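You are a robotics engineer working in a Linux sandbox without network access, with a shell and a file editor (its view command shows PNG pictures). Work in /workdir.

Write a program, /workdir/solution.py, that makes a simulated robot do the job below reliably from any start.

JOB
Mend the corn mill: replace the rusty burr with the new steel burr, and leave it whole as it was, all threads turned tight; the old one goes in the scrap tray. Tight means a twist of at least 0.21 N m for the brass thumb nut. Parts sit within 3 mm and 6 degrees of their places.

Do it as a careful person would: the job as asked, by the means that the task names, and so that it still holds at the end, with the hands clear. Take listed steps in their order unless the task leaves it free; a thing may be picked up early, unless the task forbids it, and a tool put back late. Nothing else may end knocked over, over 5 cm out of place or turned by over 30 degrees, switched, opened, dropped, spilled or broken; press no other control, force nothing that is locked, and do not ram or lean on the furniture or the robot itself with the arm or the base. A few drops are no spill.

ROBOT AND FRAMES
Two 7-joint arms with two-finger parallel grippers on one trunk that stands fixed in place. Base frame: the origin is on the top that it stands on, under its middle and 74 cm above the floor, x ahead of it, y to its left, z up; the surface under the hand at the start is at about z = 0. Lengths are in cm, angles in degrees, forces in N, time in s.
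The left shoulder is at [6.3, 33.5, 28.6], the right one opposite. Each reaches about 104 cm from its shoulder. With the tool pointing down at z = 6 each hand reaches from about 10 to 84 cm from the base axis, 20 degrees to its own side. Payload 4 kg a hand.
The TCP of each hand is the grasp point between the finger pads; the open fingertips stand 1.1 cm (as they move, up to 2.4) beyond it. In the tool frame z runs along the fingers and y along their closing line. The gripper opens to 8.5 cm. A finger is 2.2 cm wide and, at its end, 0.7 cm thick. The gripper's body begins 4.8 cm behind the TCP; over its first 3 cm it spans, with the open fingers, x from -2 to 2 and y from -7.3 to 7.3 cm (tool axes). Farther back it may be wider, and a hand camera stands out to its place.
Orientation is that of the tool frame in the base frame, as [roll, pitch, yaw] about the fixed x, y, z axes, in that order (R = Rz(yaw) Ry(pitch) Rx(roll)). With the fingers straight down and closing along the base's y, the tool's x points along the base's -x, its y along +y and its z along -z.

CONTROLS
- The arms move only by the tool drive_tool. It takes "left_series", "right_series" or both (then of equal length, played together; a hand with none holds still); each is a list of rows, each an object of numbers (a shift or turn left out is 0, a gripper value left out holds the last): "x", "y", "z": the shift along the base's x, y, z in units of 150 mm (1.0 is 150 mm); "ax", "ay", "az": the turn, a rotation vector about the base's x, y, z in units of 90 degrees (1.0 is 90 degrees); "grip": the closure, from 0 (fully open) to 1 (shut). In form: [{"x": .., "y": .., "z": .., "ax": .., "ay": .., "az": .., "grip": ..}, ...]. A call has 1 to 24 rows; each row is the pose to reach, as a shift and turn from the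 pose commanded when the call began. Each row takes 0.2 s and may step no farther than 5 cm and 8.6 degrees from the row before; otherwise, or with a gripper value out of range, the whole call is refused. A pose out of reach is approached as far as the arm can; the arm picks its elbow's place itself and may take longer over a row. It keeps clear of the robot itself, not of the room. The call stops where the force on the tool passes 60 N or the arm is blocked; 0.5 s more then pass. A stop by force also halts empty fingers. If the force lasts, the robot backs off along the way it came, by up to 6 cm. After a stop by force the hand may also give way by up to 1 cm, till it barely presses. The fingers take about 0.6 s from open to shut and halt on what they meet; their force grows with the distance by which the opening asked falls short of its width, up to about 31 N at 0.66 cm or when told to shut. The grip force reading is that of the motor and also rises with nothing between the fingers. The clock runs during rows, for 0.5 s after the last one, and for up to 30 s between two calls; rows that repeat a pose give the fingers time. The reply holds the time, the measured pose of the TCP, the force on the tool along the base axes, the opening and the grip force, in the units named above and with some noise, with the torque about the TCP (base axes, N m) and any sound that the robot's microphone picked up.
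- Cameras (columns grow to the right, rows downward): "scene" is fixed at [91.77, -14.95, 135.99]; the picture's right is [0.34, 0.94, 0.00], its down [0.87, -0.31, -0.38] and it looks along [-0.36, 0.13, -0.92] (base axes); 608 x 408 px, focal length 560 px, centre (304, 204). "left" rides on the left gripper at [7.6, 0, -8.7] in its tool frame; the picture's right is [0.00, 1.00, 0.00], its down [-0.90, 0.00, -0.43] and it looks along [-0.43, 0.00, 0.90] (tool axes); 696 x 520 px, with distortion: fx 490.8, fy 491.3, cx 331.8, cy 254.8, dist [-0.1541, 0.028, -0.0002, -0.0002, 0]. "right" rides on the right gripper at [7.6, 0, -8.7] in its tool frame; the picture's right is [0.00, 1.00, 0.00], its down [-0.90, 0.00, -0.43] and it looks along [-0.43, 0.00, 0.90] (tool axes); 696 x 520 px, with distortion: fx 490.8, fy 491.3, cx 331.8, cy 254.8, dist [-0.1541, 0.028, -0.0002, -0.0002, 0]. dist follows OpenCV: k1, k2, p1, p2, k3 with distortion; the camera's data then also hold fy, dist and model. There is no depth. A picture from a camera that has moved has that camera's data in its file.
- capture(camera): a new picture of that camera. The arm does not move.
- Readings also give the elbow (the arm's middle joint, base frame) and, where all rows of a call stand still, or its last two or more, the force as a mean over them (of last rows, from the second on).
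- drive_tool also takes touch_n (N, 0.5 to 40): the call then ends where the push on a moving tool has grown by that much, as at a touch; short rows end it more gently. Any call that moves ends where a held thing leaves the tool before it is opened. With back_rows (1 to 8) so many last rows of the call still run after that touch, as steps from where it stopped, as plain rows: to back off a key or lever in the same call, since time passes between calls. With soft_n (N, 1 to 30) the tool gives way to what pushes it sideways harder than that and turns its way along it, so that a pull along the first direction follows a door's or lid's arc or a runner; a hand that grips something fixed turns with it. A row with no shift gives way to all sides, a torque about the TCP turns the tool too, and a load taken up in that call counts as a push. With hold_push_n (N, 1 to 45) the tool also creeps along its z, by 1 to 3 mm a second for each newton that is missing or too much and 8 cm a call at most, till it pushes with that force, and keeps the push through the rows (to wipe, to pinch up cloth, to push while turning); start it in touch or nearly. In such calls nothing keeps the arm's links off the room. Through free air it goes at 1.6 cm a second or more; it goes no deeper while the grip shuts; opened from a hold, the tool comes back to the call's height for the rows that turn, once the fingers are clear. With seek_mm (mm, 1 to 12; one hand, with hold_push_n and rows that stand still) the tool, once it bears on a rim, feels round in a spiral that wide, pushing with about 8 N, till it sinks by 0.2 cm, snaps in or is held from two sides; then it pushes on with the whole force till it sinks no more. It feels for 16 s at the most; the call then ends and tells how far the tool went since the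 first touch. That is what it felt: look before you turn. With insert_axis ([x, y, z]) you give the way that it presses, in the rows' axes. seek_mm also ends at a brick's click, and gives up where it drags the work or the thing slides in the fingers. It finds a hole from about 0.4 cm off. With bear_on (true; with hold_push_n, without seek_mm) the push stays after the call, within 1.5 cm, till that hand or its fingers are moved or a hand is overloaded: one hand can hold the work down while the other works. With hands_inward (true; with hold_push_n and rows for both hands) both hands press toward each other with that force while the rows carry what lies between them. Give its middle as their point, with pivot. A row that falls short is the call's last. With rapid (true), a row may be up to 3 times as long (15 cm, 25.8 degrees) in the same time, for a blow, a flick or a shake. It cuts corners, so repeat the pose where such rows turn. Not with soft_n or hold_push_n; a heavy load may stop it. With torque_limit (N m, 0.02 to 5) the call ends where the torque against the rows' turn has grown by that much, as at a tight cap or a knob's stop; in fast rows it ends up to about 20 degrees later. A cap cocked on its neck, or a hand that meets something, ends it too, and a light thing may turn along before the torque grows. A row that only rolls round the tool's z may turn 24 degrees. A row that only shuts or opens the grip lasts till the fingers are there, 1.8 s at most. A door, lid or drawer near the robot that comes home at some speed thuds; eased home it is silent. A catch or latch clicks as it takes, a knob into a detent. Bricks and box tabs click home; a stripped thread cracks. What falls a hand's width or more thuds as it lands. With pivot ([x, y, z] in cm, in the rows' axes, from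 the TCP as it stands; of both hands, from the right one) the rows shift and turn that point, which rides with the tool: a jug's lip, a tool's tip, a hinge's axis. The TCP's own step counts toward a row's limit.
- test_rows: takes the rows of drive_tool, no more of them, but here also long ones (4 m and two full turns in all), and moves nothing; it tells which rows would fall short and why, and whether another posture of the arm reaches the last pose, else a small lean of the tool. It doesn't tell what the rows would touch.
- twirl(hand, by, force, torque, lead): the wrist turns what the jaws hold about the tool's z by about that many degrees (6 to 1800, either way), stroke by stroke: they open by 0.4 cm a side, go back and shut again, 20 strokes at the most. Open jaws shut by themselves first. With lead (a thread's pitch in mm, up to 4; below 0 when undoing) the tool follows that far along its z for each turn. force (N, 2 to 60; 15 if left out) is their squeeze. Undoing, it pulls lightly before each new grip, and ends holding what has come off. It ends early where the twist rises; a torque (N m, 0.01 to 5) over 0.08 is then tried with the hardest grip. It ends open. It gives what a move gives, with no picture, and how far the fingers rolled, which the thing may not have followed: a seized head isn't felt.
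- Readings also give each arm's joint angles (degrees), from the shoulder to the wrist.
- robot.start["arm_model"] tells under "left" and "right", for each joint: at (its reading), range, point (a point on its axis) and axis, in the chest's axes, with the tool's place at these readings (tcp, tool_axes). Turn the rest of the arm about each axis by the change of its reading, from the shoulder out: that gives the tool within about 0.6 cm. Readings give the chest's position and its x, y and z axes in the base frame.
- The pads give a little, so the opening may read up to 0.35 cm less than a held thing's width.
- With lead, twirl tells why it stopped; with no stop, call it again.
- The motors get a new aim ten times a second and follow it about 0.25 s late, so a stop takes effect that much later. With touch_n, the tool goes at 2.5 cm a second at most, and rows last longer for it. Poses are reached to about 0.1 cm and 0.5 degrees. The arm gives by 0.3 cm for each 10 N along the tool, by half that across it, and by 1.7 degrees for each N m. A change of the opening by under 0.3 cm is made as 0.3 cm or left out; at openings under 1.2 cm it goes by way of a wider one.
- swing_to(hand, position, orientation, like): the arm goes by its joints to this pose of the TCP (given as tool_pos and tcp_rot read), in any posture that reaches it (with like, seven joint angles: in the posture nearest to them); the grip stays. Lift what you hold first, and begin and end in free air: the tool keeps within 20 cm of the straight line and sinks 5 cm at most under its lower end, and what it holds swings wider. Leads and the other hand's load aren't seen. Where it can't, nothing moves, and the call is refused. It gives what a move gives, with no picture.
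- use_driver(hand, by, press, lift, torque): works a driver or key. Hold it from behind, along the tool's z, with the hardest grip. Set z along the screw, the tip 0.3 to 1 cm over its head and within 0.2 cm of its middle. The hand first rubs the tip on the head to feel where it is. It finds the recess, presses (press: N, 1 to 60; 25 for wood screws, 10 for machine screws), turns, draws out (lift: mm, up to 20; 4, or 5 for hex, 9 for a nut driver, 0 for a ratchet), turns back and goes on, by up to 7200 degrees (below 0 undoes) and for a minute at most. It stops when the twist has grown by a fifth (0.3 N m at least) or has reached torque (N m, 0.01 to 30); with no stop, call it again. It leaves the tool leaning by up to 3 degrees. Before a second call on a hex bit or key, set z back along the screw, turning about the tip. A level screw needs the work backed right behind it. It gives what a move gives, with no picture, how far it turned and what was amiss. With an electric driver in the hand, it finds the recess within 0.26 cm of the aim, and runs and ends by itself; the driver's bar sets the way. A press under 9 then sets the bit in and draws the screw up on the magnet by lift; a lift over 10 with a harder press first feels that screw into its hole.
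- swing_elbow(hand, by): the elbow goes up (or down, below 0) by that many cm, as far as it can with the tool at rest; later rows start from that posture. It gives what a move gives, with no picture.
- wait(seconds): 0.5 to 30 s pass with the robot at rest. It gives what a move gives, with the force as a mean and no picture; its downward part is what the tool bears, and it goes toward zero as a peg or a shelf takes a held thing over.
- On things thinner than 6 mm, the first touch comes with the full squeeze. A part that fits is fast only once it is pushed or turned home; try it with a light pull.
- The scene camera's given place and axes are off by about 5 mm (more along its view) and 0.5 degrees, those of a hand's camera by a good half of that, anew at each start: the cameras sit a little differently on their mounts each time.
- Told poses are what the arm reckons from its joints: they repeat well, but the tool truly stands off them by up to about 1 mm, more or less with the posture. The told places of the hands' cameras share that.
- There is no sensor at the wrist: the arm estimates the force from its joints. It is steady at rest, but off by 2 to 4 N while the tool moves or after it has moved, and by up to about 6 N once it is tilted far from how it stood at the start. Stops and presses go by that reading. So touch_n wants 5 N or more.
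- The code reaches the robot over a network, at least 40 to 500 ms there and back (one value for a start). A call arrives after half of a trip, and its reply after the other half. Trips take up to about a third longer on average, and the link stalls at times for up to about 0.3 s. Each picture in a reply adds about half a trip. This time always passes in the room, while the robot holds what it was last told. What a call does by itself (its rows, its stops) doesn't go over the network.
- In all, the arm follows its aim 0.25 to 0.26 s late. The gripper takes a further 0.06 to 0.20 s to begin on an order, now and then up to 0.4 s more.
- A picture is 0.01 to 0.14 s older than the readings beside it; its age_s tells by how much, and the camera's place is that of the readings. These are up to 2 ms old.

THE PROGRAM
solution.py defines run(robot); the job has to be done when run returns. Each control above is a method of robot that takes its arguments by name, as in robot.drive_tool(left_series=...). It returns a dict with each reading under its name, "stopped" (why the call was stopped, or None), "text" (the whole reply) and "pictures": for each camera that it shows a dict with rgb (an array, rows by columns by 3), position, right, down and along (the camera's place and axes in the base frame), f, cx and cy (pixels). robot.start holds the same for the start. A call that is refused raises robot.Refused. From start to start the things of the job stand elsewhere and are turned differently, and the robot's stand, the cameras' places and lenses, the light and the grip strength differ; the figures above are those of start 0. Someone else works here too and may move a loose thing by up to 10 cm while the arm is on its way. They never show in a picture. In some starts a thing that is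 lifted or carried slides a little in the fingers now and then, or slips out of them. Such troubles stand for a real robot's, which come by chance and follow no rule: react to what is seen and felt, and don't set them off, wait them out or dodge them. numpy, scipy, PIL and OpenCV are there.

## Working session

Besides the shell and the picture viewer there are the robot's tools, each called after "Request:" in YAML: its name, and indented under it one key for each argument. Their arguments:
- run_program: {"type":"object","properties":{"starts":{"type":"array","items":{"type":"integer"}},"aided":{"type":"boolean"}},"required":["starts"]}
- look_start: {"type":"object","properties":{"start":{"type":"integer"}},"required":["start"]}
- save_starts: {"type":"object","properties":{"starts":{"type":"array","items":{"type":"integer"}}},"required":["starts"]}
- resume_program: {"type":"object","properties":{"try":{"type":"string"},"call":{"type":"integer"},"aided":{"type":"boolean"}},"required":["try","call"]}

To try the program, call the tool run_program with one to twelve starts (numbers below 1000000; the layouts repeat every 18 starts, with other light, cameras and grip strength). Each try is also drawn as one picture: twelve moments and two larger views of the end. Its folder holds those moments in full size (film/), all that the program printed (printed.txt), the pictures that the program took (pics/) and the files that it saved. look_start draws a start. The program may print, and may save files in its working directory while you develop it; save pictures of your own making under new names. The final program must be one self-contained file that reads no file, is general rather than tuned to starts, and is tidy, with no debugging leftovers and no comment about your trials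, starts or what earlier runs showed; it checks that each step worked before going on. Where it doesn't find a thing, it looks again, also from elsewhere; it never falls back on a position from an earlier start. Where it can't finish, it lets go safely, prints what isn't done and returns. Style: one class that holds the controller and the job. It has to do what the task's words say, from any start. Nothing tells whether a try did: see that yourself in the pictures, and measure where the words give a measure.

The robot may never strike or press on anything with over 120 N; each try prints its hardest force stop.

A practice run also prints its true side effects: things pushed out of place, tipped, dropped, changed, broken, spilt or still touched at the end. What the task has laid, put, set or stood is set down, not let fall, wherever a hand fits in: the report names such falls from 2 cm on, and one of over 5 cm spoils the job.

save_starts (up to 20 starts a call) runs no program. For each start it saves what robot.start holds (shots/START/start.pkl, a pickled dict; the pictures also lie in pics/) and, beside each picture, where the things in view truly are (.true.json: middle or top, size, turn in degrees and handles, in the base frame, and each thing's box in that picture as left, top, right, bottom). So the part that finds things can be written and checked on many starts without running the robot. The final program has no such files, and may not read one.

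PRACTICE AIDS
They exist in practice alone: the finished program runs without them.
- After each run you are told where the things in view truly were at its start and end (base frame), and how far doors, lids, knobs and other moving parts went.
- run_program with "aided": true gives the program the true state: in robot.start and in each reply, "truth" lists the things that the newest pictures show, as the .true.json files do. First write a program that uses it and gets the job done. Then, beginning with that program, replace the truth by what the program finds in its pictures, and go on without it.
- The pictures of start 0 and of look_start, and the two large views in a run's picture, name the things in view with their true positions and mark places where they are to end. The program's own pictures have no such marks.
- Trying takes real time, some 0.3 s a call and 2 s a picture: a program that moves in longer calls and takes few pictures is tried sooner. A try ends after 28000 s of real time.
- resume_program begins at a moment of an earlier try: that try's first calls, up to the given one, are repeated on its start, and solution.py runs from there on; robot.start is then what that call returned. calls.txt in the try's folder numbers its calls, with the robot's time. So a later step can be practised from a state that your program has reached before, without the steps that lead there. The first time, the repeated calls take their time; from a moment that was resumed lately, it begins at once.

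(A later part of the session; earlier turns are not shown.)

```bash
cd /workdir && awk '/DROP crank/{f=1} f{print; n++} /RESULT crank/{exit}' runs/028_start100/trace.txt | cut -c1-230
```

```text
   DROP crank row 13 -3.62 -19.46 21.28 -173.60 -3.07 -0.13
85 t185 lay_aside.carry_aside.carry.travel.move._series2:crank  [-5.31 -19.98 13.73 | 180 -3.4 -0.1] F-1 0 2 Mz-0.05 w2.46 J107 41 6 80 -1 61 78 e60  ['heard: thud']
86 t186 lay_aside.carry_aside.carry.travel.move._series2.jaws:crank  [-5.32 -19.95 13.69 | 180 -3.3 -0.2] F-0 0 2 Mz-0.06 w0.0 J107 41 6 80 -1 61 78 e60  
!!! Trouble: dropped crank
87 t187 recover.jaws  [-5.32 -19.95 13.69 | 180 -3.3 -0.2] F-0 1 2 Mz-0.05 w1.01 J107 41 6 80 -1 61 78 e60  
88 t188 recover.move  [-5.28 -19.89 20.74 | 180 -3.3 -0.1] F-1 1 2 Mz-0.19 w1.01 J106 36 5 74 0 71 78 e62  
    test lay_aside.set_right.awkward.where.look_down_on.travel.way_over.reachable:crank left hand would fall short: row 2 (row 2: the arm would meet the robot's body; short by 4.3 cm and 28.0 degrees; no clear posture reaches the 
    test lay_aside.set_right.awkward.where.look_down_on.travel.way_over.reachable:crank left hand would fall short: row 2 (row 2: the arm would meet the robot's body; short by 3.5 cm and 24.0 degrees; no clear posture reaches the 
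    test lay_aside.set_right.awkward.where.look_down_on.travel.way_over.reachable:crank left hand would fall short: row 2 (row 2: the arm would meet the robot's body; short by 5.6 cm and 11.0 degrees; no clear posture reaches the 
89 t191 lay_aside.set_right.awkward.where.look_down_on.travel.move:crank  [-7.25 -17.46 34.45 | -105 4.8 -0.2] F-1 -1 1 Mz-0.15 w8.46 J117 26 22 67 -10 84 8 e66  
90 PIC lay_aside.set_right.awkward.where.look_down_on:crank
      fit crank [-14.38 -25.08 1.43] yaw 10.9 tilt 88.9 e0.78 c0.87 ERR -0.21 -0.11 0.73 yaw -0.1 true tilt 90
91 t199 lay_aside.set_right.awkward.where.glimpse.look_down_on.travel.move:crank  [-10.87 -19.87 19.11 | -75 20.0 0.0] F-2 0 1 Mz0.04 w8.46 J87 37 -45 92 51 56 -76 e62  
92 PIC lay_aside.set_right.awkward.where.glimpse.look_down_on:crank
      fit crank [-14.69 -25.08 1.51] yaw 11.0 tilt 88.6 e0.77 c0.91 ERR -0.52 -0.10 0.80 yaw 0.0 true tilt 90
93 t205 lay_aside.set_right.pinch_as_it_lies.reach_for.travel.move:crank  [-7.07 -23.51 14.45 | 178 -2.5 -0.1] F-2 2 2 Mz-0.15 w5.62 J78 62 -67 68 57 84 45 e49  
94 t208 lay_aside.set_right.pinch_as_it_lies.reach_for.travel.move:crank  [-4.46 -26.14 11.25 | 101 -15.0 0.1] F-1 -1 2 Mz0.06 w5.62 J69 65 -75 85 78 73 108 e47  
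95 PIC lay_aside.set_right.pinch_as_it_lies.reach_for.confirm:crank
      fit crank [-14.26 -24.83 1.51] yaw 12.9 tilt 88.6 e0.46 c0.73 ERR -0.03 0.32 0.80 yaw 1.9 true tilt 90
96 t210 lay_aside.set_right.pinch_as_it_lies.reach_for.move:crank  [-3.91 -25.56 6.79 | 103 -15.0 0.0] F-1 -1 1 Mz0.01 w4.6 J69 68 -72 88 82 70 102 e45  
97 PIC lay_aside.set_right.pinch_as_it_lies.reach_for.confirm:crank
      fit crank [-14.32 -24.76 1.51] yaw 16.1 tilt 88.6 e0.43 c0.48 ERR -0.01 0.70 0.80 yaw 5.1 true tilt 90
98 t211 lay_aside.set_right.pinch_as_it_lies.reach_for.move:crank  [-3.89 -24.95 6.30 | 106 -15.1 0.0] F-2 -0 2 Mz-0.03 w4.6 J70 68 -71 89 82 70 98 e45  
99 t213 lay_aside.set_right.pinch_as_it_lies.reach_for.move:crank  [-3.98 -24.91 4.33 | 106 -15.0 0.0] F-2 -0 2 Mz0.0 w4.6 J70 69 -69 90 84 68 96 e44  
100 t214 lay_aside.set_right.pinch_as_it_lies.pinch.jaws:crank  [-4.10 -25.00 4.83 | 106 -15.3 0.2] F-2 1 10 Mz-0.04 w0.0 J70 69 -70 90 84 68 96 e44  
!!! Trouble: the fingers did not close on the crank
101 t216 recover.jaws  [-4.10 -24.97 4.83 | 106 -15.3 0.2] F-2 1 2 Mz-0.06 w1.01 J70 69 -70 90 84 68 96 e44  
102 t217 recover.move  [-3.95 -24.95 11.30 | 106 -15.0 -0.1] F-0 1 1 Mz-0.03 w1.01 J69 64 -74 87 77 74 101 e48  
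    test lay_aside.set_right.awkward.where.look_down_on.travel.way_over.reachable:crank left hand would fall short: row 3 (row 3: the arm would meet the robot's body; short by 1.0 cm and 7.0 degrees; another posture of the arm rea
    test lay_aside.set_right.awkward.where.look_down_on.travel.way_over.reachable:crank left hand would fall short: row 4 (row 4: the arm would meet the robot's body; short by 0.9 cm and 7.0 degrees; another posture of the arm rea
    test lay_aside.set_right.awkward.where.look_down_on.travel.way_over.reachable:crank left hand would fall short: row 4 (row 4: the arm would meet the robot's body; short by 6.7 cm and 18.0 degrees; another posture of the arm re
103 t222 lay_aside.set_right.awkward.where.look_down_on.travel.move:crank  [-1.77 -14.49 23.63 | -147 32.0 0.1] F0 -1 1 Mz-0.06 w8.46 J33 47 -83 106 36 44 23 e58  
104 t223 lay_aside.set_right.awkward.where.look_down_on.travel.move:crank  [-1.67 -13.92 24.55 | -140 35.0 0.1] F-2 -0 1 Mz0.19 w8.46 J29 42 -84 111 36 36 16 e60  
105 PIC lay_aside.set_right.awkward.where.look_down_on:crank
      fit crank [-14.11 -25.69 1.30] yaw 12.7 tilt 82.0 e0.59 c0.88 ERR -0.34 -0.02 0.28 yaw -0.3 true tilt 90
    test lay_aside.set_right.awkward.where.glimpse.look_down_on.travel.way_over.reachable:crank left hand would fall short: row 2 (row 2: the arm would meet the robot's body; short by 5.2 cm and 28.0 degrees; another posture of th
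106 t229 lay_aside.set_right.awkward.where.glimpse.look_down_on.travel.move:crank  [-10.54 -20.34 18.41 | -74 19.8 -0.2] F-2 1 2 Mz-0.07 w8.46 J90 36 -39 92 47 53 -74 e63  
107 PIC lay_aside.set_right.awkward.where.glimpse.look_down_on:crank
      fit crank [-13.96 -25.81 1.30] yaw 12.6 tilt 82.0 e0.66 c0.88 ERR -0.19 -0.15 0.28 yaw -0.4 true tilt 90
108 t235 lay_aside.set_right.pinch_as_it_lies.reach_for.travel.move:crank  [-6.55 -23.69 13.49 | 178 -12.1 0.1] F-1 1 0 Mz-0.15 w5.58 J85 60 -58 66 57 86 43 e50  
109 t238 lay_aside.set_right.pinch_as_it_lies.reach_for.travel.move:crank  [-3.59 -26.07 9.97 | 102 -34.9 0.1] F-0 -2 3 Mz0.13 w5.58 J72 56 -59 106 101 58 75 e53  
110 PIC lay_aside.set_right.pinch_as_it_lies.reach_for.confirm:crank
      fit crank [-13.94 -25.53 1.30] yaw 12.3 tilt 82.0 e0.44 c0.54 ERR -0.18 0.11 0.28 yaw -0.7 true tilt 90
111 t239 lay_aside.set_right.pinch_as_it_lies.reach_for.move:crank  [-3.62 -25.86 5.46 | 102 -34.9 0.1] F-2 -1 1 Mz0.16 w4.56 J74 60 -55 107 108 57 68 e50  
112 PIC lay_aside.set_right.pinch_as_it_lies.reach_for.confirm:crank
      fit crank [-13.97 -25.45 1.30] yaw 12.2 tilt 82.0 e0.48 c0.33 NO ERR -0.22 0.17 0.28 yaw -0.8 true tilt 90
      fit crank [-14.15 -25.46 1.30] yaw 12.0 tilt 82.0 e0.37 c0.22 NO ERR -0.40 0.14 0.28 yaw -1.0 true tilt 90
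113 t241 lay_aside.set_right.pinch_as_it_lies.reach_for.move:crank  [-3.63 -25.87 4.96 | 102 -34.9 0.2] F-3 0 0 Mz0.25 w4.56 J74 61 -55 107 109 57 68 e49  
114 t242 lay_aside.set_right.pinch_as_it_lies.reach_for.move:crank  [-3.61 -25.86 2.95 | 102 -34.8 0.1] F-2 -1 2 Mz0.19 w4.56 J75 64 -54 107 112 58 66 e48  
115 t244 lay_aside.set_right.pinch_as_it_lies.pinch.jaws:crank  [-3.61 -25.86 2.97 | 102 -34.9 0.1] F-2 -1 2 Mz0.16 w2.81 J75 64 -54 107 112 58 66 e48  
116 t245 lay_aside.set_right.pinch_as_it_lies.lift.move:crank  [-3.61 -25.86 5.98 | 102 -35.1 0.0] F-0 -0 -1 Mz0.04 w2.81 J74 60 -56 107 108 57 69 e50  
   SPOT crank -12 -26 0 30
117 t248 lay_aside.set_right.carry_aside.carry.travel.regroup.move:crank  [1.52 -23.57 40.99 | 102 -35.1 0.0] F-1 -0 -0 Mz0.1 w2.81 J54 33 -84 83 62 74 120 e64  
118 t255 lay_aside.set_right.carry_aside.carry.travel.regroup.swing_over:crank swing_to [17.16 -8.93 45.96 | -76 24.8 0.2] F-2 -1 -2 Mz0.12 w2.81 J54 -1 -21 84 -1 71 2 e71  
119 t259 lay_aside.set_right.carry_aside.carry.travel.move:crank  [14.26 -6.83 6.93 | -124 -2.0 -0.6] F2 1 -0 Mz-0.1 w2.77 J54 40 -38 110 36 44 12 e61 stopped in row 18 (left hand): the arm was blocked (hand on something outside);
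!!! Trouble: stopped in row 18 (left hand): the arm was blocked (hand on something outside); the commanded pose is now the measured one
120 t260 recover.lift.move  [14.16 -6.74 9.80 | -124 -2.3 -0.9] F1 1 -0 Mz-0.01 w2.77 J52 38 -40 108 33 49 15 e62  ['stops so far: 1']
   SPOT crank -12 -26 0 30
121 t265 lay_aside.set_right.carry_aside.carry.travel.move:crank  [-1.45 -21.41 21.10 | 127 -33.1 0.2] F0 0 0 Mz-0.08 w2.77 J79 39 -55 98 72 68 72 e61  ['stops so far: 1']
122 t267 lay_aside.set_right.carry_aside.carry.travel.move:crank  [-2.47 -22.44 6.84 | 120 -35.0 0.4] F0 1 0 Mz-0.14 w2.77 J83 54 -48 108 97 61 53 e54  ['stops so far: 1']
123 t270 lay_aside.set_right.put_down_loosely.move:crank  [-2.44 -22.51 3.19 | 120 -35.3 0.4] F-2 -1 2 Mz0.25 w2.77 J85 58 -45 108 102 61 48 e51 stopped in row 9 (left hand): the force on the tool changed by as much as was asked; 
124 t271 lay_aside.set_right.put_down_loosely.jaws:crank  [-2.44 -22.50 3.18 | 120 -35.1 -0.1] F-2 -1 2 Mz0.27 w4.56 J85 58 -45 108 101 61 49 e51  ['stops so far: 1']
125 t274 lay_aside.set_right.put_down_loosely.move:crank  [-3.56 -20.47 10.51 | 120 -34.9 0.2] F-2 -1 1 Mz0.24 w4.56 J74 70 -80 109 104 93 58 e44  ['stops so far: 1']
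126 t278 lay_aside.set_right.awkward.where.look_down_on.travel.move:crank  [0.15 -14.61 23.70 | -137 35.2 0.0] F-1 -1 0 Mz0.06 w8.46 J32 70 -109 111 72 65 -13 e43  ['stops so far: 1']
127 PIC lay_aside.set_right.awkward.where.look_down_on:crank
      fit crank [-12.80 -24.66 1.30] yaw 27.9 tilt 82.0 e0.57 c0.88 ERR -0.12 0.07 0.28 yaw -1.1 true tilt 90
128 t282 lay_aside.set_right.awkward.where.glimpse.look_down_on.travel.move:crank  [-0.48 -16.32 16.29 | -134 35.4 0.1] F-2 1 -0 Mz0.18 w8.46 J35 75 -99 116 85 58 -22 e40  ['stops so far: 1']
129 PIC lay_aside.set_right.awkward.where.glimpse.look_down_on:crank
      fit crank [-13.05 -24.84 1.30] yaw 28.7 tilt 82.0 e0.60 c0.92 ERR -0.37 -0.04 0.28 yaw -0.3 true tilt 90
130 t286 lay_aside.set_right.pinch_as_it_lies.reach_for.travel:crank swing_elbow [-0.42 -16.30 16.27 | -134 35.3 0.1] F0 -1 -1 Mz-0.09 w8.46 J34 63 -88 116 77 42 -18 e48  ['stops so far: 1']
    test lay_aside.set_right.pinch_as_it_lies.reach_for.travel.way_over.reachable:crank left hand would fall short: row 2, 3 (row 2: the arm would meet the robot's body; short by 8.8 cm and 18.0 degrees; another posture of the arm
    test lay_aside.set_right.pinch_as_it_lies.reach_for.travel.way_over.reachable:crank left hand would fall short: row 2, 3 (row 2: the arm would meet the robot's body; short by 1.9 cm and 24.0 degrees; another posture of the arm
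    test lay_aside.set_right.pinch_as_it_lies.reach_for.travel.way_over.reachable:crank left hand would fall short: row 2, 3 (row 2: the arm would meet the robot's body; short by 5.4 cm and 32.0 degrees; another posture of the arm
131 t291 lay_aside.set_right.pinch_as_it_lies.reach_for.travel.move:crank  [-3.04 -22.33 9.99 | 119 -34.8 -0.1] F-3 0 2 Mz0.25 w5.58 J74 64 -72 106 101 82 60 e47  ['stops so far: 1']
132 PIC lay_aside.set_right.pinch_as_it_lies.reach_for.confirm:crank
      fit crank [-12.91 -24.66 1.30] yaw 28.6 tilt 82.0 e0.42 c0.50 ERR -0.22 0.14 0.28 yaw -0.4 true tilt 90
133 t293 lay_aside.set_right.pinch_as_it_lies.reach_for.move:crank  [-2.88 -22.11 5.46 | 118 -34.7 -0.1] F-1 -0 2 Mz0.08 w4.56 J75 69 -68 108 107 81 56 e44  ['stops so far: 1']
134 PIC lay_aside.set_right.pinch_as_it_lies.reach_for.confirm:crank
      fit crank [-13.11 -24.63 1.30] yaw 28.2 tilt 82.0 e0.49 c0.28 NO ERR -0.43 0.13 0.28 yaw -0.8 true tilt 90
      fit crank [-13.11 -24.63 1.30] yaw 28.2 tilt 82.0 e0.38 c0.28 NO ERR -0.43 0.13 0.28 yaw -0.8 true tilt 90
135 t294 lay_aside.set_right.pinch_as_it_lies.reach_for.move:crank  [-2.88 -22.15 5.02 | 118 -34.7 0.0] F-2 -1 2 Mz0.24 w4.56 J75 70 -68 108 107 81 56 e44  ['stops so far: 1']
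136 t296 lay_aside.set_right.pinch_as_it_lies.reach_for.move:crank  [-2.89 -22.15 3.02 | 118 -34.7 -0.1] F-0 -1 2 Mz0.15 w4.56 J76 71 -66 108 109 80 54 e43  ['stops so far: 1']
137 t297 lay_aside.set_right.pinch_as_it_lies.pinch.jaws:crank  [-2.91 -22.13 2.99 | 118 -34.7 0.0] F0 -0 3 Mz0.11 w2.81 J76 71 -66 108 110 80 54 e43  ['stops so far: 1']
138 t298 lay_aside.set_right.pinch_as_it_lies.lift.move:crank  [-2.89 -22.06 6.00 | 118 -34.7 -0.1] F-2 0 -0 Mz0.13 w2.81 J75 69 -69 108 106 81 57 e45  ['stops so far: 1']
   SPOT crank -12 -26 0 30
    test lay_aside.set_right.carry_aside.carry.travel.regroup.reachable:crank left hand would fall short: row 2 (row 2: the arm would meet the robot's body; short by 27.1 cm and 0.0 degrees; another posture of the arm reaches the 
139 t302 lay_aside.set_right.carry_aside.carry.travel.regroup.move:crank  [-1.53 -13.89 32.56 | -137 -8.9 -0.2] F-2 0 -1 Mz-0.08 w2.81 J72 43 -70 64 41 104 7 e60  ['stops so far: 1']
140 t304 lay_aside.set_right.carry_aside.carry.travel.regroup.move:crank  [-1.06 -11.00 41.00 | -100 0.2 -0.3] F-1 2 -1 Mz-0.13 w2.81 J64 30 -66 64 28 101 -22 e65  ['stops so far: 1']
141 t308 lay_aside.set_right.carry_aside.carry.travel.regroup.swing_over:crank swing_to [17.13 -8.88 45.98 | -76 25.0 -0.1] F-1 -2 -0 Mz0.06 w2.81 J57 -1 -17 85 -1 71 2 e71  ['stops so far: 1']
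142 t310 lay_aside.set_right.carry_aside.carry.travel.move:crank  [17.22 -8.81 13.68 | -76 24.9 -0.4] F-2 0 2 Mz0.03 w2.77 J68 19 -7 129 11 7 -10 e68 stopped in row 9 (left hand): the force on the tool passed its limit at 60 N (th
!!! Trouble: stopped in row 9 (left hand): the force on the tool passed its limit at 60 N (the readings are from after the stop); the commanded pose is now the measured one
143 t311 recover.lift.move  [17.21 -8.83 16.67 | -76 24.8 -0.3] F-1 -0 -0 Mz0.16 w2.77 J65 15 -11 126 9 14 -8 e69  ['stops so far: 2, the hardest at 60 N']
   SPOT crank -12 -26 0 30
144 t315 lay_aside.set_right.carry_aside.carry.travel.move:crank  [4.72 -17.57 20.28 | 180 -13.4 0.2] F-1 0 0 Mz0.04 w2.77 J79 37 -35 82 34 74 60 e62  ['stops so far: 2, the hardest at 60 N']
145 t319 lay_aside.set_right.carry_aside.carry.travel.move:crank  [-2.41 -22.49 6.88 | 119 -34.7 0.0] F-2 0 -1 Mz0.13 w2.77 J84 53 -46 107 96 59 54 e54  ['stops so far: 2, the hardest at 60 N']
146 t321 lay_aside.set_right.put_down_loosely.move:crank  [-2.34 -22.53 4.30 | 120 -34.8 0.5] F-3 -2 1 Mz0.27 w2.77 J84 56 -44 108 100 59 50 e53 stopped in row 6 (left hand): the force on the tool changed by as much as was asked; 
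147 t322 lay_aside.set_right.put_down_loosely.jaws:crank  [-2.34 -22.54 4.32 | 119 -34.6 0.0] F-3 -1 1 Mz0.19 w4.56 J84 56 -44 108 99 59 51 e52  ['stops so far: 2, the hardest at 60 N']
148 t325 lay_aside.set_right.put_down_loosely.move:crank  [-3.39 -20.56 11.68 | 120 -34.6 0.1] F-1 -0 2 Mz0.09 w4.56 J74 64 -76 108 100 86 59 e47  ['stops so far: 2, the hardest at 60 N']
149 t329 lay_aside.set_right.awkward.where.look_down_on.travel.move:crank  [0.20 -14.56 24.26 | -137 34.7 -0.4] F-2 -1 -0 Mz0.01 w8.46 J29 60 -100 110 62 54 -6 e50  ['stops so far: 2, the hardest at 60 N']
150 PIC lay_aside.set_right.awkward.where.look_down_on:crank
      fit crank [-12.46 -24.50 1.30] yaw 27.0 tilt 82.0 e0.51 c0.96 ERR -0.28 0.05 -0.02 yaw -1.0 true tilt 78
151 t333 lay_aside.set_right.awkward.where.glimpse.look_down_on.travel.move:crank  [-0.19 -16.26 16.27 | -134 35.1 -0.3] F-0 0 2 Mz0.13 w8.46 J33 63 -88 116 76 43 -17 e48  ['stops so far: 2, the hardest at 60 N']
152 PIC lay_aside.set_right.awkward.where.glimpse.look_down_on:crank
      fit crank [-12.47 -24.40 1.30] yaw 26.2 tilt 82.0 e0.60 c1.00 ERR -0.29 0.06 -0.02 yaw -1.8 true tilt 78
    test lay_aside.set_right.pinch_as_it_lies.reach_for.travel.way_over.reachable:crank left hand would fall short: row 2, 3 (row 2: the arm would meet the robot's body; short by 7.8 cm and 15.0 degrees; another posture of the arm
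    test lay_aside.set_right.pinch_as_it_lies.reach_for.travel.way_over.reachable:crank left hand would fall short: row 2, 3 (row 2: the arm would meet the robot's body; short by 1.9 cm and 23.0 degrees; another posture of the arm
    test lay_aside.set_right.pinch_as_it_lies.reach_for.travel.way_over.reachable:crank left hand would fall short: row 2, 3 (row 2: the arm would meet the robot's body; short by 4.6 cm and 27.0 degrees; another posture of the arm
153 t340 lay_aside.set_right.pinch_as_it_lies.reach_for.travel.move:crank  [-2.19 -21.99 10.34 | 123 -31.1 -0.3] F-1 0 1 Mz0.0 w5.58 J73 65 -74 103 96 84 62 e47  ['stops so far: 2, the hardest at 60 N']
154 t341 lay_aside.set_right.pinch_as_it_lies.reach_for.travel.move:crank  [-2.28 -22.31 10.02 | 116 -35.0 -0.2] F-2 1 2 Mz0.22 w5.58 J72 65 -73 108 103 82 62 e47  ['stops so far: 2, the hardest at 60 N']
155 PIC lay_aside.set_right.pinch_as_it_lies.reach_for.confirm:crank
      fit crank [-12.58 -24.67 1.30] yaw 30.1 tilt 82.0 e0.45 c0.62 ERR -0.40 0.17 -0.02 yaw 2.1 true tilt 78
156 t343 lay_aside.set_right.pinch_as_it_lies.reach_for.move:crank  [-2.57 -21.91 5.45 | 120 -34.9 -0.2] F-2 -1 3 Mz0.2 w4.56 J75 70 -69 108 106 83 55 e44  ['stops so far: 2, the hardest at 60 N']
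157 PIC lay_aside.set_right.pinch_as_it_lies.reach_for.confirm:crank
      fit crank [-12.74 -24.63 1.30] yaw 31.4 tilt 82.0 e0.47 c0.61 ERR -0.57 0.35 -0.02 yaw 3.4 true tilt 78
158 t345 lay_aside.set_right.pinch_as_it_lies.reach_for.move:crank  [-2.87 -21.67 4.99 | 121 -35.3 -0.4] F-3 -1 1 Mz0.13 w4.56 J76 70 -68 107 106 84 53 e43  ['stops so far: 2, the hardest at 60 N']
159 t346 lay_aside.set_right.pinch_as_it_lies.reach_for.move:crank  [-2.87 -21.59 2.95 | 121 -35.3 -0.5] F-2 0 1 Mz0.13 w4.56 J77 72 -66 108 108 83 51 e42  ['stops so far: 2, the hardest at 60 N']
160 t348 lay_aside.set_right.pinch_as_it_lies.pinch.jaws:crank  [-2.83 -21.63 2.99 | 121 -35.2 -0.5] F-3 -0 3 Mz0.16 w2.81 J77 72 -66 108 108 83 52 e42  ['stops so far: 2, the hardest at 60 N']
161 t349 lay_aside.set_right.pinch_as_it_lies.lift.move:crank  [-2.83 -21.68 6.06 | 121 -35.2 -0.5] F-2 0 -1 Mz0.18 w2.81 J76 69 -69 107 105 84 54 e44  ['stops so far: 2, the hardest at 60 N']
   SPOT crank -12 -26 0 30
    test lay_aside.set_right.carry_aside.carry.travel.regroup.reachable:crank left hand would fall short: row 2 (row 2: the arm would meet the robot's body; short by 25.1 cm and 0.0 degrees; another posture of the arm reaches the 
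162 t353 lay_aside.set_right.carry_aside.carry.travel.regroup.move:crank  [-1.41 -13.02 33.85 | -130 -8.0 -0.4] F-1 1 1 Mz-0.21 w2.81 J70 42 -71 64 39 105 1 e60  ['stops so far: 2, the hardest at 60 N']
163 t355 lay_aside.set_right.carry_aside.carry.travel.regroup.move:crank  [-1.02 -10.63 41.00 | -99 -0.2 -0.6] F0 0 -1 Mz-0.11 w2.81 J63 31 -70 64 29 102 -24 e65  ['stops so far: 2, the hardest at 60 N']
164 t358 lay_aside.set_right.carry_aside.carry.travel.regroup.swing_over:crank swing_to [17.20 -8.87 46.00 | -76 25.1 0.3] F-2 0 0 Mz0.16 w2.81 J55 -1 -19 85 -1 71 2 e71  ['stops so far: 2, the hardest at 60 N']
165 t361 lay_aside.set_right.carry_aside.carry.travel.move:crank  [17.14 -8.57 13.23 | -76 28.0 -0.8] F-2 -1 0 Mz0.22 w2.81 J69 19 -5 133 16 0 -13 e68 stopped in row 10 (left hand): the force on the tool passed its limit at 94 N (
!!! Trouble: stopped in row 10 (left hand): the force on the tool passed its limit at 94 N (the readings are from after the stop); the commanded pose is now the measured one
166 t362 recover.lift.move  [17.17 -8.58 16.41 | -76 28.2 -0.8] F-2 -1 -1 Mz0.11 w2.81 J63 15 -13 130 14 7 -12 e69  ['stops so far: 3, the hardest at 94 N']
   SPOT crank -12 -26 0 30
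167 t367 lay_aside.set_right.carry_aside.carry.travel.move:crank  [11.89 -18.28 29.97 | 178 -12.3 -1.1] F12 11 -1 Mz1.23 w2.89 J72 34 -36 69 31 87 76 e64  ['stops so far: 3, the hardest at 94 N']
168 t368 lay_aside.set_right.carry_aside.carry.travel.move:crank wait [11.78 -18.25 29.94 | 177 -12.3 -1.0] F12 13 -1 Mz1.21 w2.92 J72 34 -36 69 31 87 76 e64  ['stops so far: 3, the hardest at 94 N']
!!! Trouble: the arm fell short
169 t369 recover.lift.move  [11.25 -18.52 33.17 | 176 -12.4 -0.6] F7 9 1 Mz0.69 w2.81 J73 33 -36 65 31 91 79 e64  ['stops so far: 3, the hardest at 94 N']
   SPOT crank -12 -26 0 30
170 t372 lay_aside.set_right.carry_aside.carry.travel.move:crank  [10.65 -18.86 25.03 | 175 -11.8 0.0] F-0 2 2 Mz-0.15 w0.0 J65 40 -52 76 42 83 68 e61 stopped in row 2 (left hand): the held thing left the tool; the commanded pose 
!!! Trouble: the crank has slipped out of the fingers
171 t373 recover.jaws  [10.69 -18.85 25.01 | 175 -11.7 0.0] F-1 1 2 Mz-0.12 w1.01 J64 40 -52 76 42 83 68 e61  ['stops so far: 3, the hardest at 94 N']
172 t374 recover.move  [10.62 -18.81 32.11 | 175 -11.7 0.0] F-1 -3 2 Mz0.04 w1.01 J66 37 -52 66 40 93 73 e62  ['stops so far: 3, the hardest at 94 N']
173 t377 lay_aside.set_right.awkward.where.look_down_on.travel.move:crank  [14.90 -14.14 35.14 | -120 34.9 0.1] F-1 -0 1 Mz0.12 w8.46 J11 19 -66 98 -10 50 53 e68  ['stops so far: 3, the hardest at 94 N']
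174 PIC lay_aside.set_right.awkward.where.look_down_on:crank
      fit crank [11.42 -30.46 1.30] yaw 16.5 tilt 82.0 e0.62 c0.94 ERR -0.22 0.17 -0.02 yaw 2.5 true tilt 78
175 t382 lay_aside.set_right.awkward.where.glimpse.look_down_on.travel.move:crank  [18.94 -24.98 18.43 | -111 19.8 -0.2] F0 0 2 Mz-0.03 w8.46 J50 40 -36 85 15 46 26 e61  ['stops so far: 3, the hardest at 94 N']
176 PIC lay_aside.set_right.awkward.where.glimpse.look_down_on:crank
      fit crank [11.44 -30.45 1.30] yaw 15.0 tilt 82.0 e0.59 c0.89 ERR -0.24 0.03 -0.02 yaw 1.0 true tilt 78
177 t386 lay_aside.set_right.pinch_as_it_lies.reach_for.travel.move:crank  [21.96 -31.25 10.28 | -75 -0.0 0.0] F-2 0 1 Mz-0.02 w5.62 J70 60 -16 47 14 74 -8 e50  ['stops so far: 3, the hardest at 94 N']
178 PIC lay_aside.set_right.pinch_as_it_lies.reach_for.confirm:crank
      fit crank [11.63 -30.23 1.30] yaw 15.8 tilt 82.0 e0.50 c0.64 ERR -0.02 0.33 -0.02 yaw 1.8 true tilt 78
179 t388 lay_aside.set_right.pinch_as_it_lies.reach_for.move:crank  [22.25 -30.90 5.80 | -74 -0.1 0.0] F-0 2 2 Mz-0.02 w4.6 J70 62 -15 51 14 68 -8 e48  ['stops so far: 3, the hardest at 94 N']
180 PIC lay_aside.set_right.pinch_as_it_lies.reach_for.confirm:crank
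      fit crank [11.49 -30.11 1.30] yaw 13.5 tilt 82.0 e0.44 c0.72 ERR -0.23 0.23 -0.02 yaw -0.5 true tilt 78
181 t390 lay_aside.set_right.pinch_as_it_lies.reach_for.move:crank  [21.98 -31.17 5.24 | -77 -0.1 0.0] F-2 1 3 Mz-0.21 w4.6 J70 63 -16 50 15 68 -6 e48  ['stops so far: 3, the hardest at 94 N']
182 t391 lay_aside.set_right.pinch_as_it_lies.reach_for.move:crank  [21.99 -31.17 3.26 | -77 -0.1 0.0] F-2 -0 2 Mz-0.09 w4.6 J70 65 -15 51 15 66 -7 e47  ['stops so far: 3, the hardest at 94 N']
183 t393 lay_aside.set_right.pinch_as_it_lies.pinch.jaws:crank  [21.99 -31.18 3.31 | -77 -0.0 0.0] F-2 -1 2 Mz-0.09 w2.81 J70 64 -15 51 15 66 -7 e47  ['stops so far: 3, the hardest at 94 N']
184 t394 lay_aside.set_right.pinch_as_it_lies.lift.move:crank  [22.13 -31.03 6.29 | -77 -0.2 0.8] F1 3 -1 Mz-0.37 w2.81 J71 62 -15 50 15 69 -6 e48  ['stops so far: 3, the hardest at 94 N']
   SPOT crank 22 -30 0 -30
185 t397 lay_aside.set_right.carry_aside.carry.travel.move:crank  [30.77 -34.96 8.35 | -120 55.1 0.4] F-0 0 -2 Mz0.14 w2.77 J24 82 -68 72 23 30 64 e35  ['stops so far: 3, the hardest at 94 N']
186 t400 lay_aside.set_right.put_down_loosely.move:crank  [30.76 -34.93 4.36 | -120 55.0 -0.3] F-1 -2 -2 Mz0.01 w2.77 J24 86 -67 70 24 30 67 e32 stopped in row 9 (left hand): the force on the tool changed by as much as was asked; 
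187 t401 lay_aside.set_right.put_down_loosely.jaws:crank  [30.76 -34.94 4.37 | -120 55.1 -0.4] F-2 -2 -0 Mz0.12 w4.56 J24 86 -67 70 24 30 67 e32  ['stops so far: 3, the hardest at 94 N']
188 t402 lay_aside.set_right.put_down_loosely.move:crank  [32.39 -32.04 10.64 | -120 55.0 -0.5] F-2 -3 0 Mz0.17 w4.56 J20 79 -69 74 22 33 65 e37  ['stops so far: 3, the hardest at 94 N']
189 t405 lay_aside.set_right.awkward.where.look_down_on.travel:crank swing_elbow [32.37 -32.07 10.66 | -120 55.1 -0.5] F-1 -2 0 Mz0.07 w4.56 J26 68 -46 75 -21 33 96 e44  ['stops so far: 3, the hardest at 94 N']
190 t407 lay_aside.set_right.awkward.where.look_down_on.travel.move:crank  [24.84 -20.31 27.16 | -106 20.3 0.6] F-3 -1 2 Mz0.01 w8.46 J54 27 -14 83 -8 55 44 e66  ['stops so far: 3, the hardest at 94 N']
191 PIC lay_aside.set_right.awkward.where.look_down_on:crank
      fit crank [21.22 -32.36 0.00] yaw -19.4 tilt 0.0 e0.70 c1.00 ERR 0.03 0.27 0.00 yaw 0.6 true tilt 0
192 t412 lay_aside.set_right.awkward.where.glimpse.look_down_on.travel.move:crank  [27.38 -28.03 18.76 | -104 20.1 0.4] F-1 -0 2 Mz0.02 w8.46 J58 41 -12 73 -5 50 41 e60  ['stops so far: 3, the hardest at 94 N']
193 PIC lay_aside.set_right.awkward.where.glimpse.look_down_on:crank
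      fit crank [21.24 -32.36 0.00] yaw -20.1 tilt 0.0 e0.82 c1.00 ERR 0.05 0.26 0.00 yaw -0.1 true tilt 0
194 t416 lay_aside.set_right.pinch_as_it_lies.reach_for.travel.move:crank  [30.84 -35.03 11.84 | -110 30.0 0.0] F-3 0 1 Mz0.25 w5.58 J51 55 -20 64 -9 42 55 e53  ['stops so far: 3, the hardest at 94 N']
195 PIC lay_aside.set_right.pinch_as_it_lies.reach_for.confirm:crank
      fit crank [21.26 -32.37 0.00] yaw -20.6 tilt 0.0 e0.75 c1.00 ERR 0.07 0.25 0.00 yaw -0.6 true tilt 0
196 t419 lay_aside.set_right.pinch_as_it_lies.reach_for.move:crank  [30.80 -35.16 7.40 | -111 30.1 0.2] F-2 -2 0 Mz0.09 w4.56 J51 59 -21 66 -8 37 57 e50  ['stops so far: 3, the hardest at 94 N']
197 PIC lay_aside.set_right.pinch_as_it_lies.reach_for.confirm:crank
      fit crank [21.26 -32.39 0.00] yaw -20.5 tilt 0.0 e0.68 c1.00 ERR 0.06 0.23 0.00 yaw -0.5 true tilt 0
198 t420 lay_aside.set_right.pinch_as_it_lies.reach_for.move:crank  [30.86 -35.18 6.85 | -111 30.1 0.2] F-2 -0 0 Mz0.11 w4.56 J51 60 -21 66 -8 37 58 e50  ['stops so far: 3, the hardest at 94 N']
199 t422 lay_aside.set_right.pinch_as_it_lies.reach_for.move:crank  [30.86 -35.16 4.83 | -111 30.1 0.1] F-1 -2 2 Mz0.21 w4.56 J51 62 -22 66 -8 35 58 e49  ['stops so far: 3, the hardest at 94 N']
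200 t424 lay_aside.set_right.pinch_as_it_lies.pinch.jaws:crank  [30.86 -35.17 4.87 | -111 30.1 0.1] F-2 0 4 Mz0.18 w2.81 J51 62 -22 66 -8 35 58 e49  ['stops so far: 3, the hardest at 94 N']
201 t425 lay_aside.set_right.pinch_as_it_lies.lift.move:crank  [30.86 -35.19 7.81 | -111 30.0 0.3] F-0 -1 -1 Mz-0.05 w2.81 J52 59 -20 66 -10 38 58 e51  ['stops so far: 3, the hardest at 94 N']
    test lay_aside.set_right.carry_aside._choose2.spot_for.way_over.reachable:crank left hand would fall short: row 2, 3, 4 (row 2: the arm would meet the robot's body; short by 3.6 cm and 8.0 degrees; another posture of the arm r
    test lay_aside.set_right.carry_aside._choose2.spot_for.way_over.reachable:crank left hand would fall short: row 1, 2, 3 (row 1: the arm would meet the robot's body; short by 3.7 cm and 8.0 degrees; another posture of the arm r
    test lay_aside.set_right.carry_aside._choose2.spot_for.way_over.reachable:crank left hand would fall short: row 3 (row 3: the arm would meet the robot's body; short by 2.3 cm and 3.0 degrees; another posture of the arm reaches
    test lay_aside.set_right.carry_aside._choose2.spot_for.way_over.reachable:crank left hand would fall short: row 3, 4 (row 3: the arm would meet the other arm; short by 18.8 cm and 25.0 degrees; another posture of the arm reach
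    test lay_aside.set_right.carry_aside._choose2.spot_for.way_over.reachable:crank left hand would fall short: row 2, 3, 4, 5, 6 (row 2: the arm would meet the other arm; short by 4.7 cm and 11.0 degrees; another posture of the a
    test lay_aside.set_right.carry_aside._choose2.spot_for.way_over.reachable:crank left hand would fall short: row 1, 2, 3, 4 (row 1: the arm would meet the robot's body; short by 4.7 cm and 11.0 degrees; another posture of the a
    test lay_aside.set_right.carry_aside._choose2.spot_for.way_over.reachable:crank left hand would fall short: row 2 (row 2: the arm would meet the robot's body; short by 6.0 cm and 11.0 degrees; another posture of the arm reache
    test lay_aside.set_right.carry_aside._choose2.spot_for.way_over.reachable:crank left hand would fall short: row 3, 4, 5 (row 3: the arm would meet the other arm; short by 2.0 cm and 4.0 degrees; another posture of the arm reac
   SPOT crank 22 -30 0 -30
202 t428 lay_aside.set_right.carry_aside.carry.travel.move:crank  [31.10 -34.23 8.38 | -120 30.2 0.2] F-1 -1 -0 Mz0.02 w2.81 J48 61 -24 61 -8 46 67 e49  ['stops so far: 3, the hardest at 94 N']
203 t430 lay_aside.set_right.put_down_loosely.move:crank  [31.09 -34.31 4.87 | -120 30.2 0.4] F-2 0 2 Mz0.14 w2.81 J48 64 -24 62 -8 42 69 e47 stopped in row 8 (left hand): the force on the tool changed by as much as was asked; the
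204 t432 lay_aside.set_right.put_down_loosely.jaws:crank  [31.09 -34.30 4.86 | -120 30.2 0.4] F-2 0 2 Mz0.17 w4.6 J48 64 -24 62 -8 42 69 e47  ['stops so far: 3, the hardest at 94 N']
205 t433 lay_aside.set_right.put_down_loosely.move:crank  [32.07 -32.52 12.35 | -120 30.2 0.4] F-3 0 2 Mz0.28 w4.6 J46 57 -25 62 -8 49 67 e52  ['stops so far: 3, the hardest at 94 N']
206 t435 lay_aside.set_right.awkward.where.look_down_on.travel.move:crank  [24.84 -20.35 27.21 | -106 20.0 -0.1] F-1 0 1 Mz0.07 w8.46 J52 28 -18 82 -6 56 42 e66  ['stops so far: 3, the hardest at 94 N']
207 PIC lay_aside.set_right.awkward.where.look_down_on:crank
      fit crank [22.29 -30.03 0.00] yaw -29.7 tilt 0.0 e0.74 c1.00 ERR 0.04 0.22 0.00 yaw 0.3 true tilt 0
208 t440 lay_aside.set_right.awkward.where.glimpse.look_down_on.travel.move:crank  [28.00 -26.51 18.60 | -103 19.7 0.0] F-1 -1 0 Mz-0.01 w8.46 J55 40 -15 76 -3 49 39 e61  ['stops so far: 3, the hardest at 94 N']
209 PIC lay_aside.set_right.awkward.where.glimpse.look_down_on:crank
      fit crank [22.29 -30.05 0.00] yaw -30.0 tilt 0.0 e0.82 c1.00 ERR 0.03 0.20 0.00 yaw -0.0 true tilt 0
!!! RESULT crank True  270s [([26.5, -32.7, 2.7], 0)]
```

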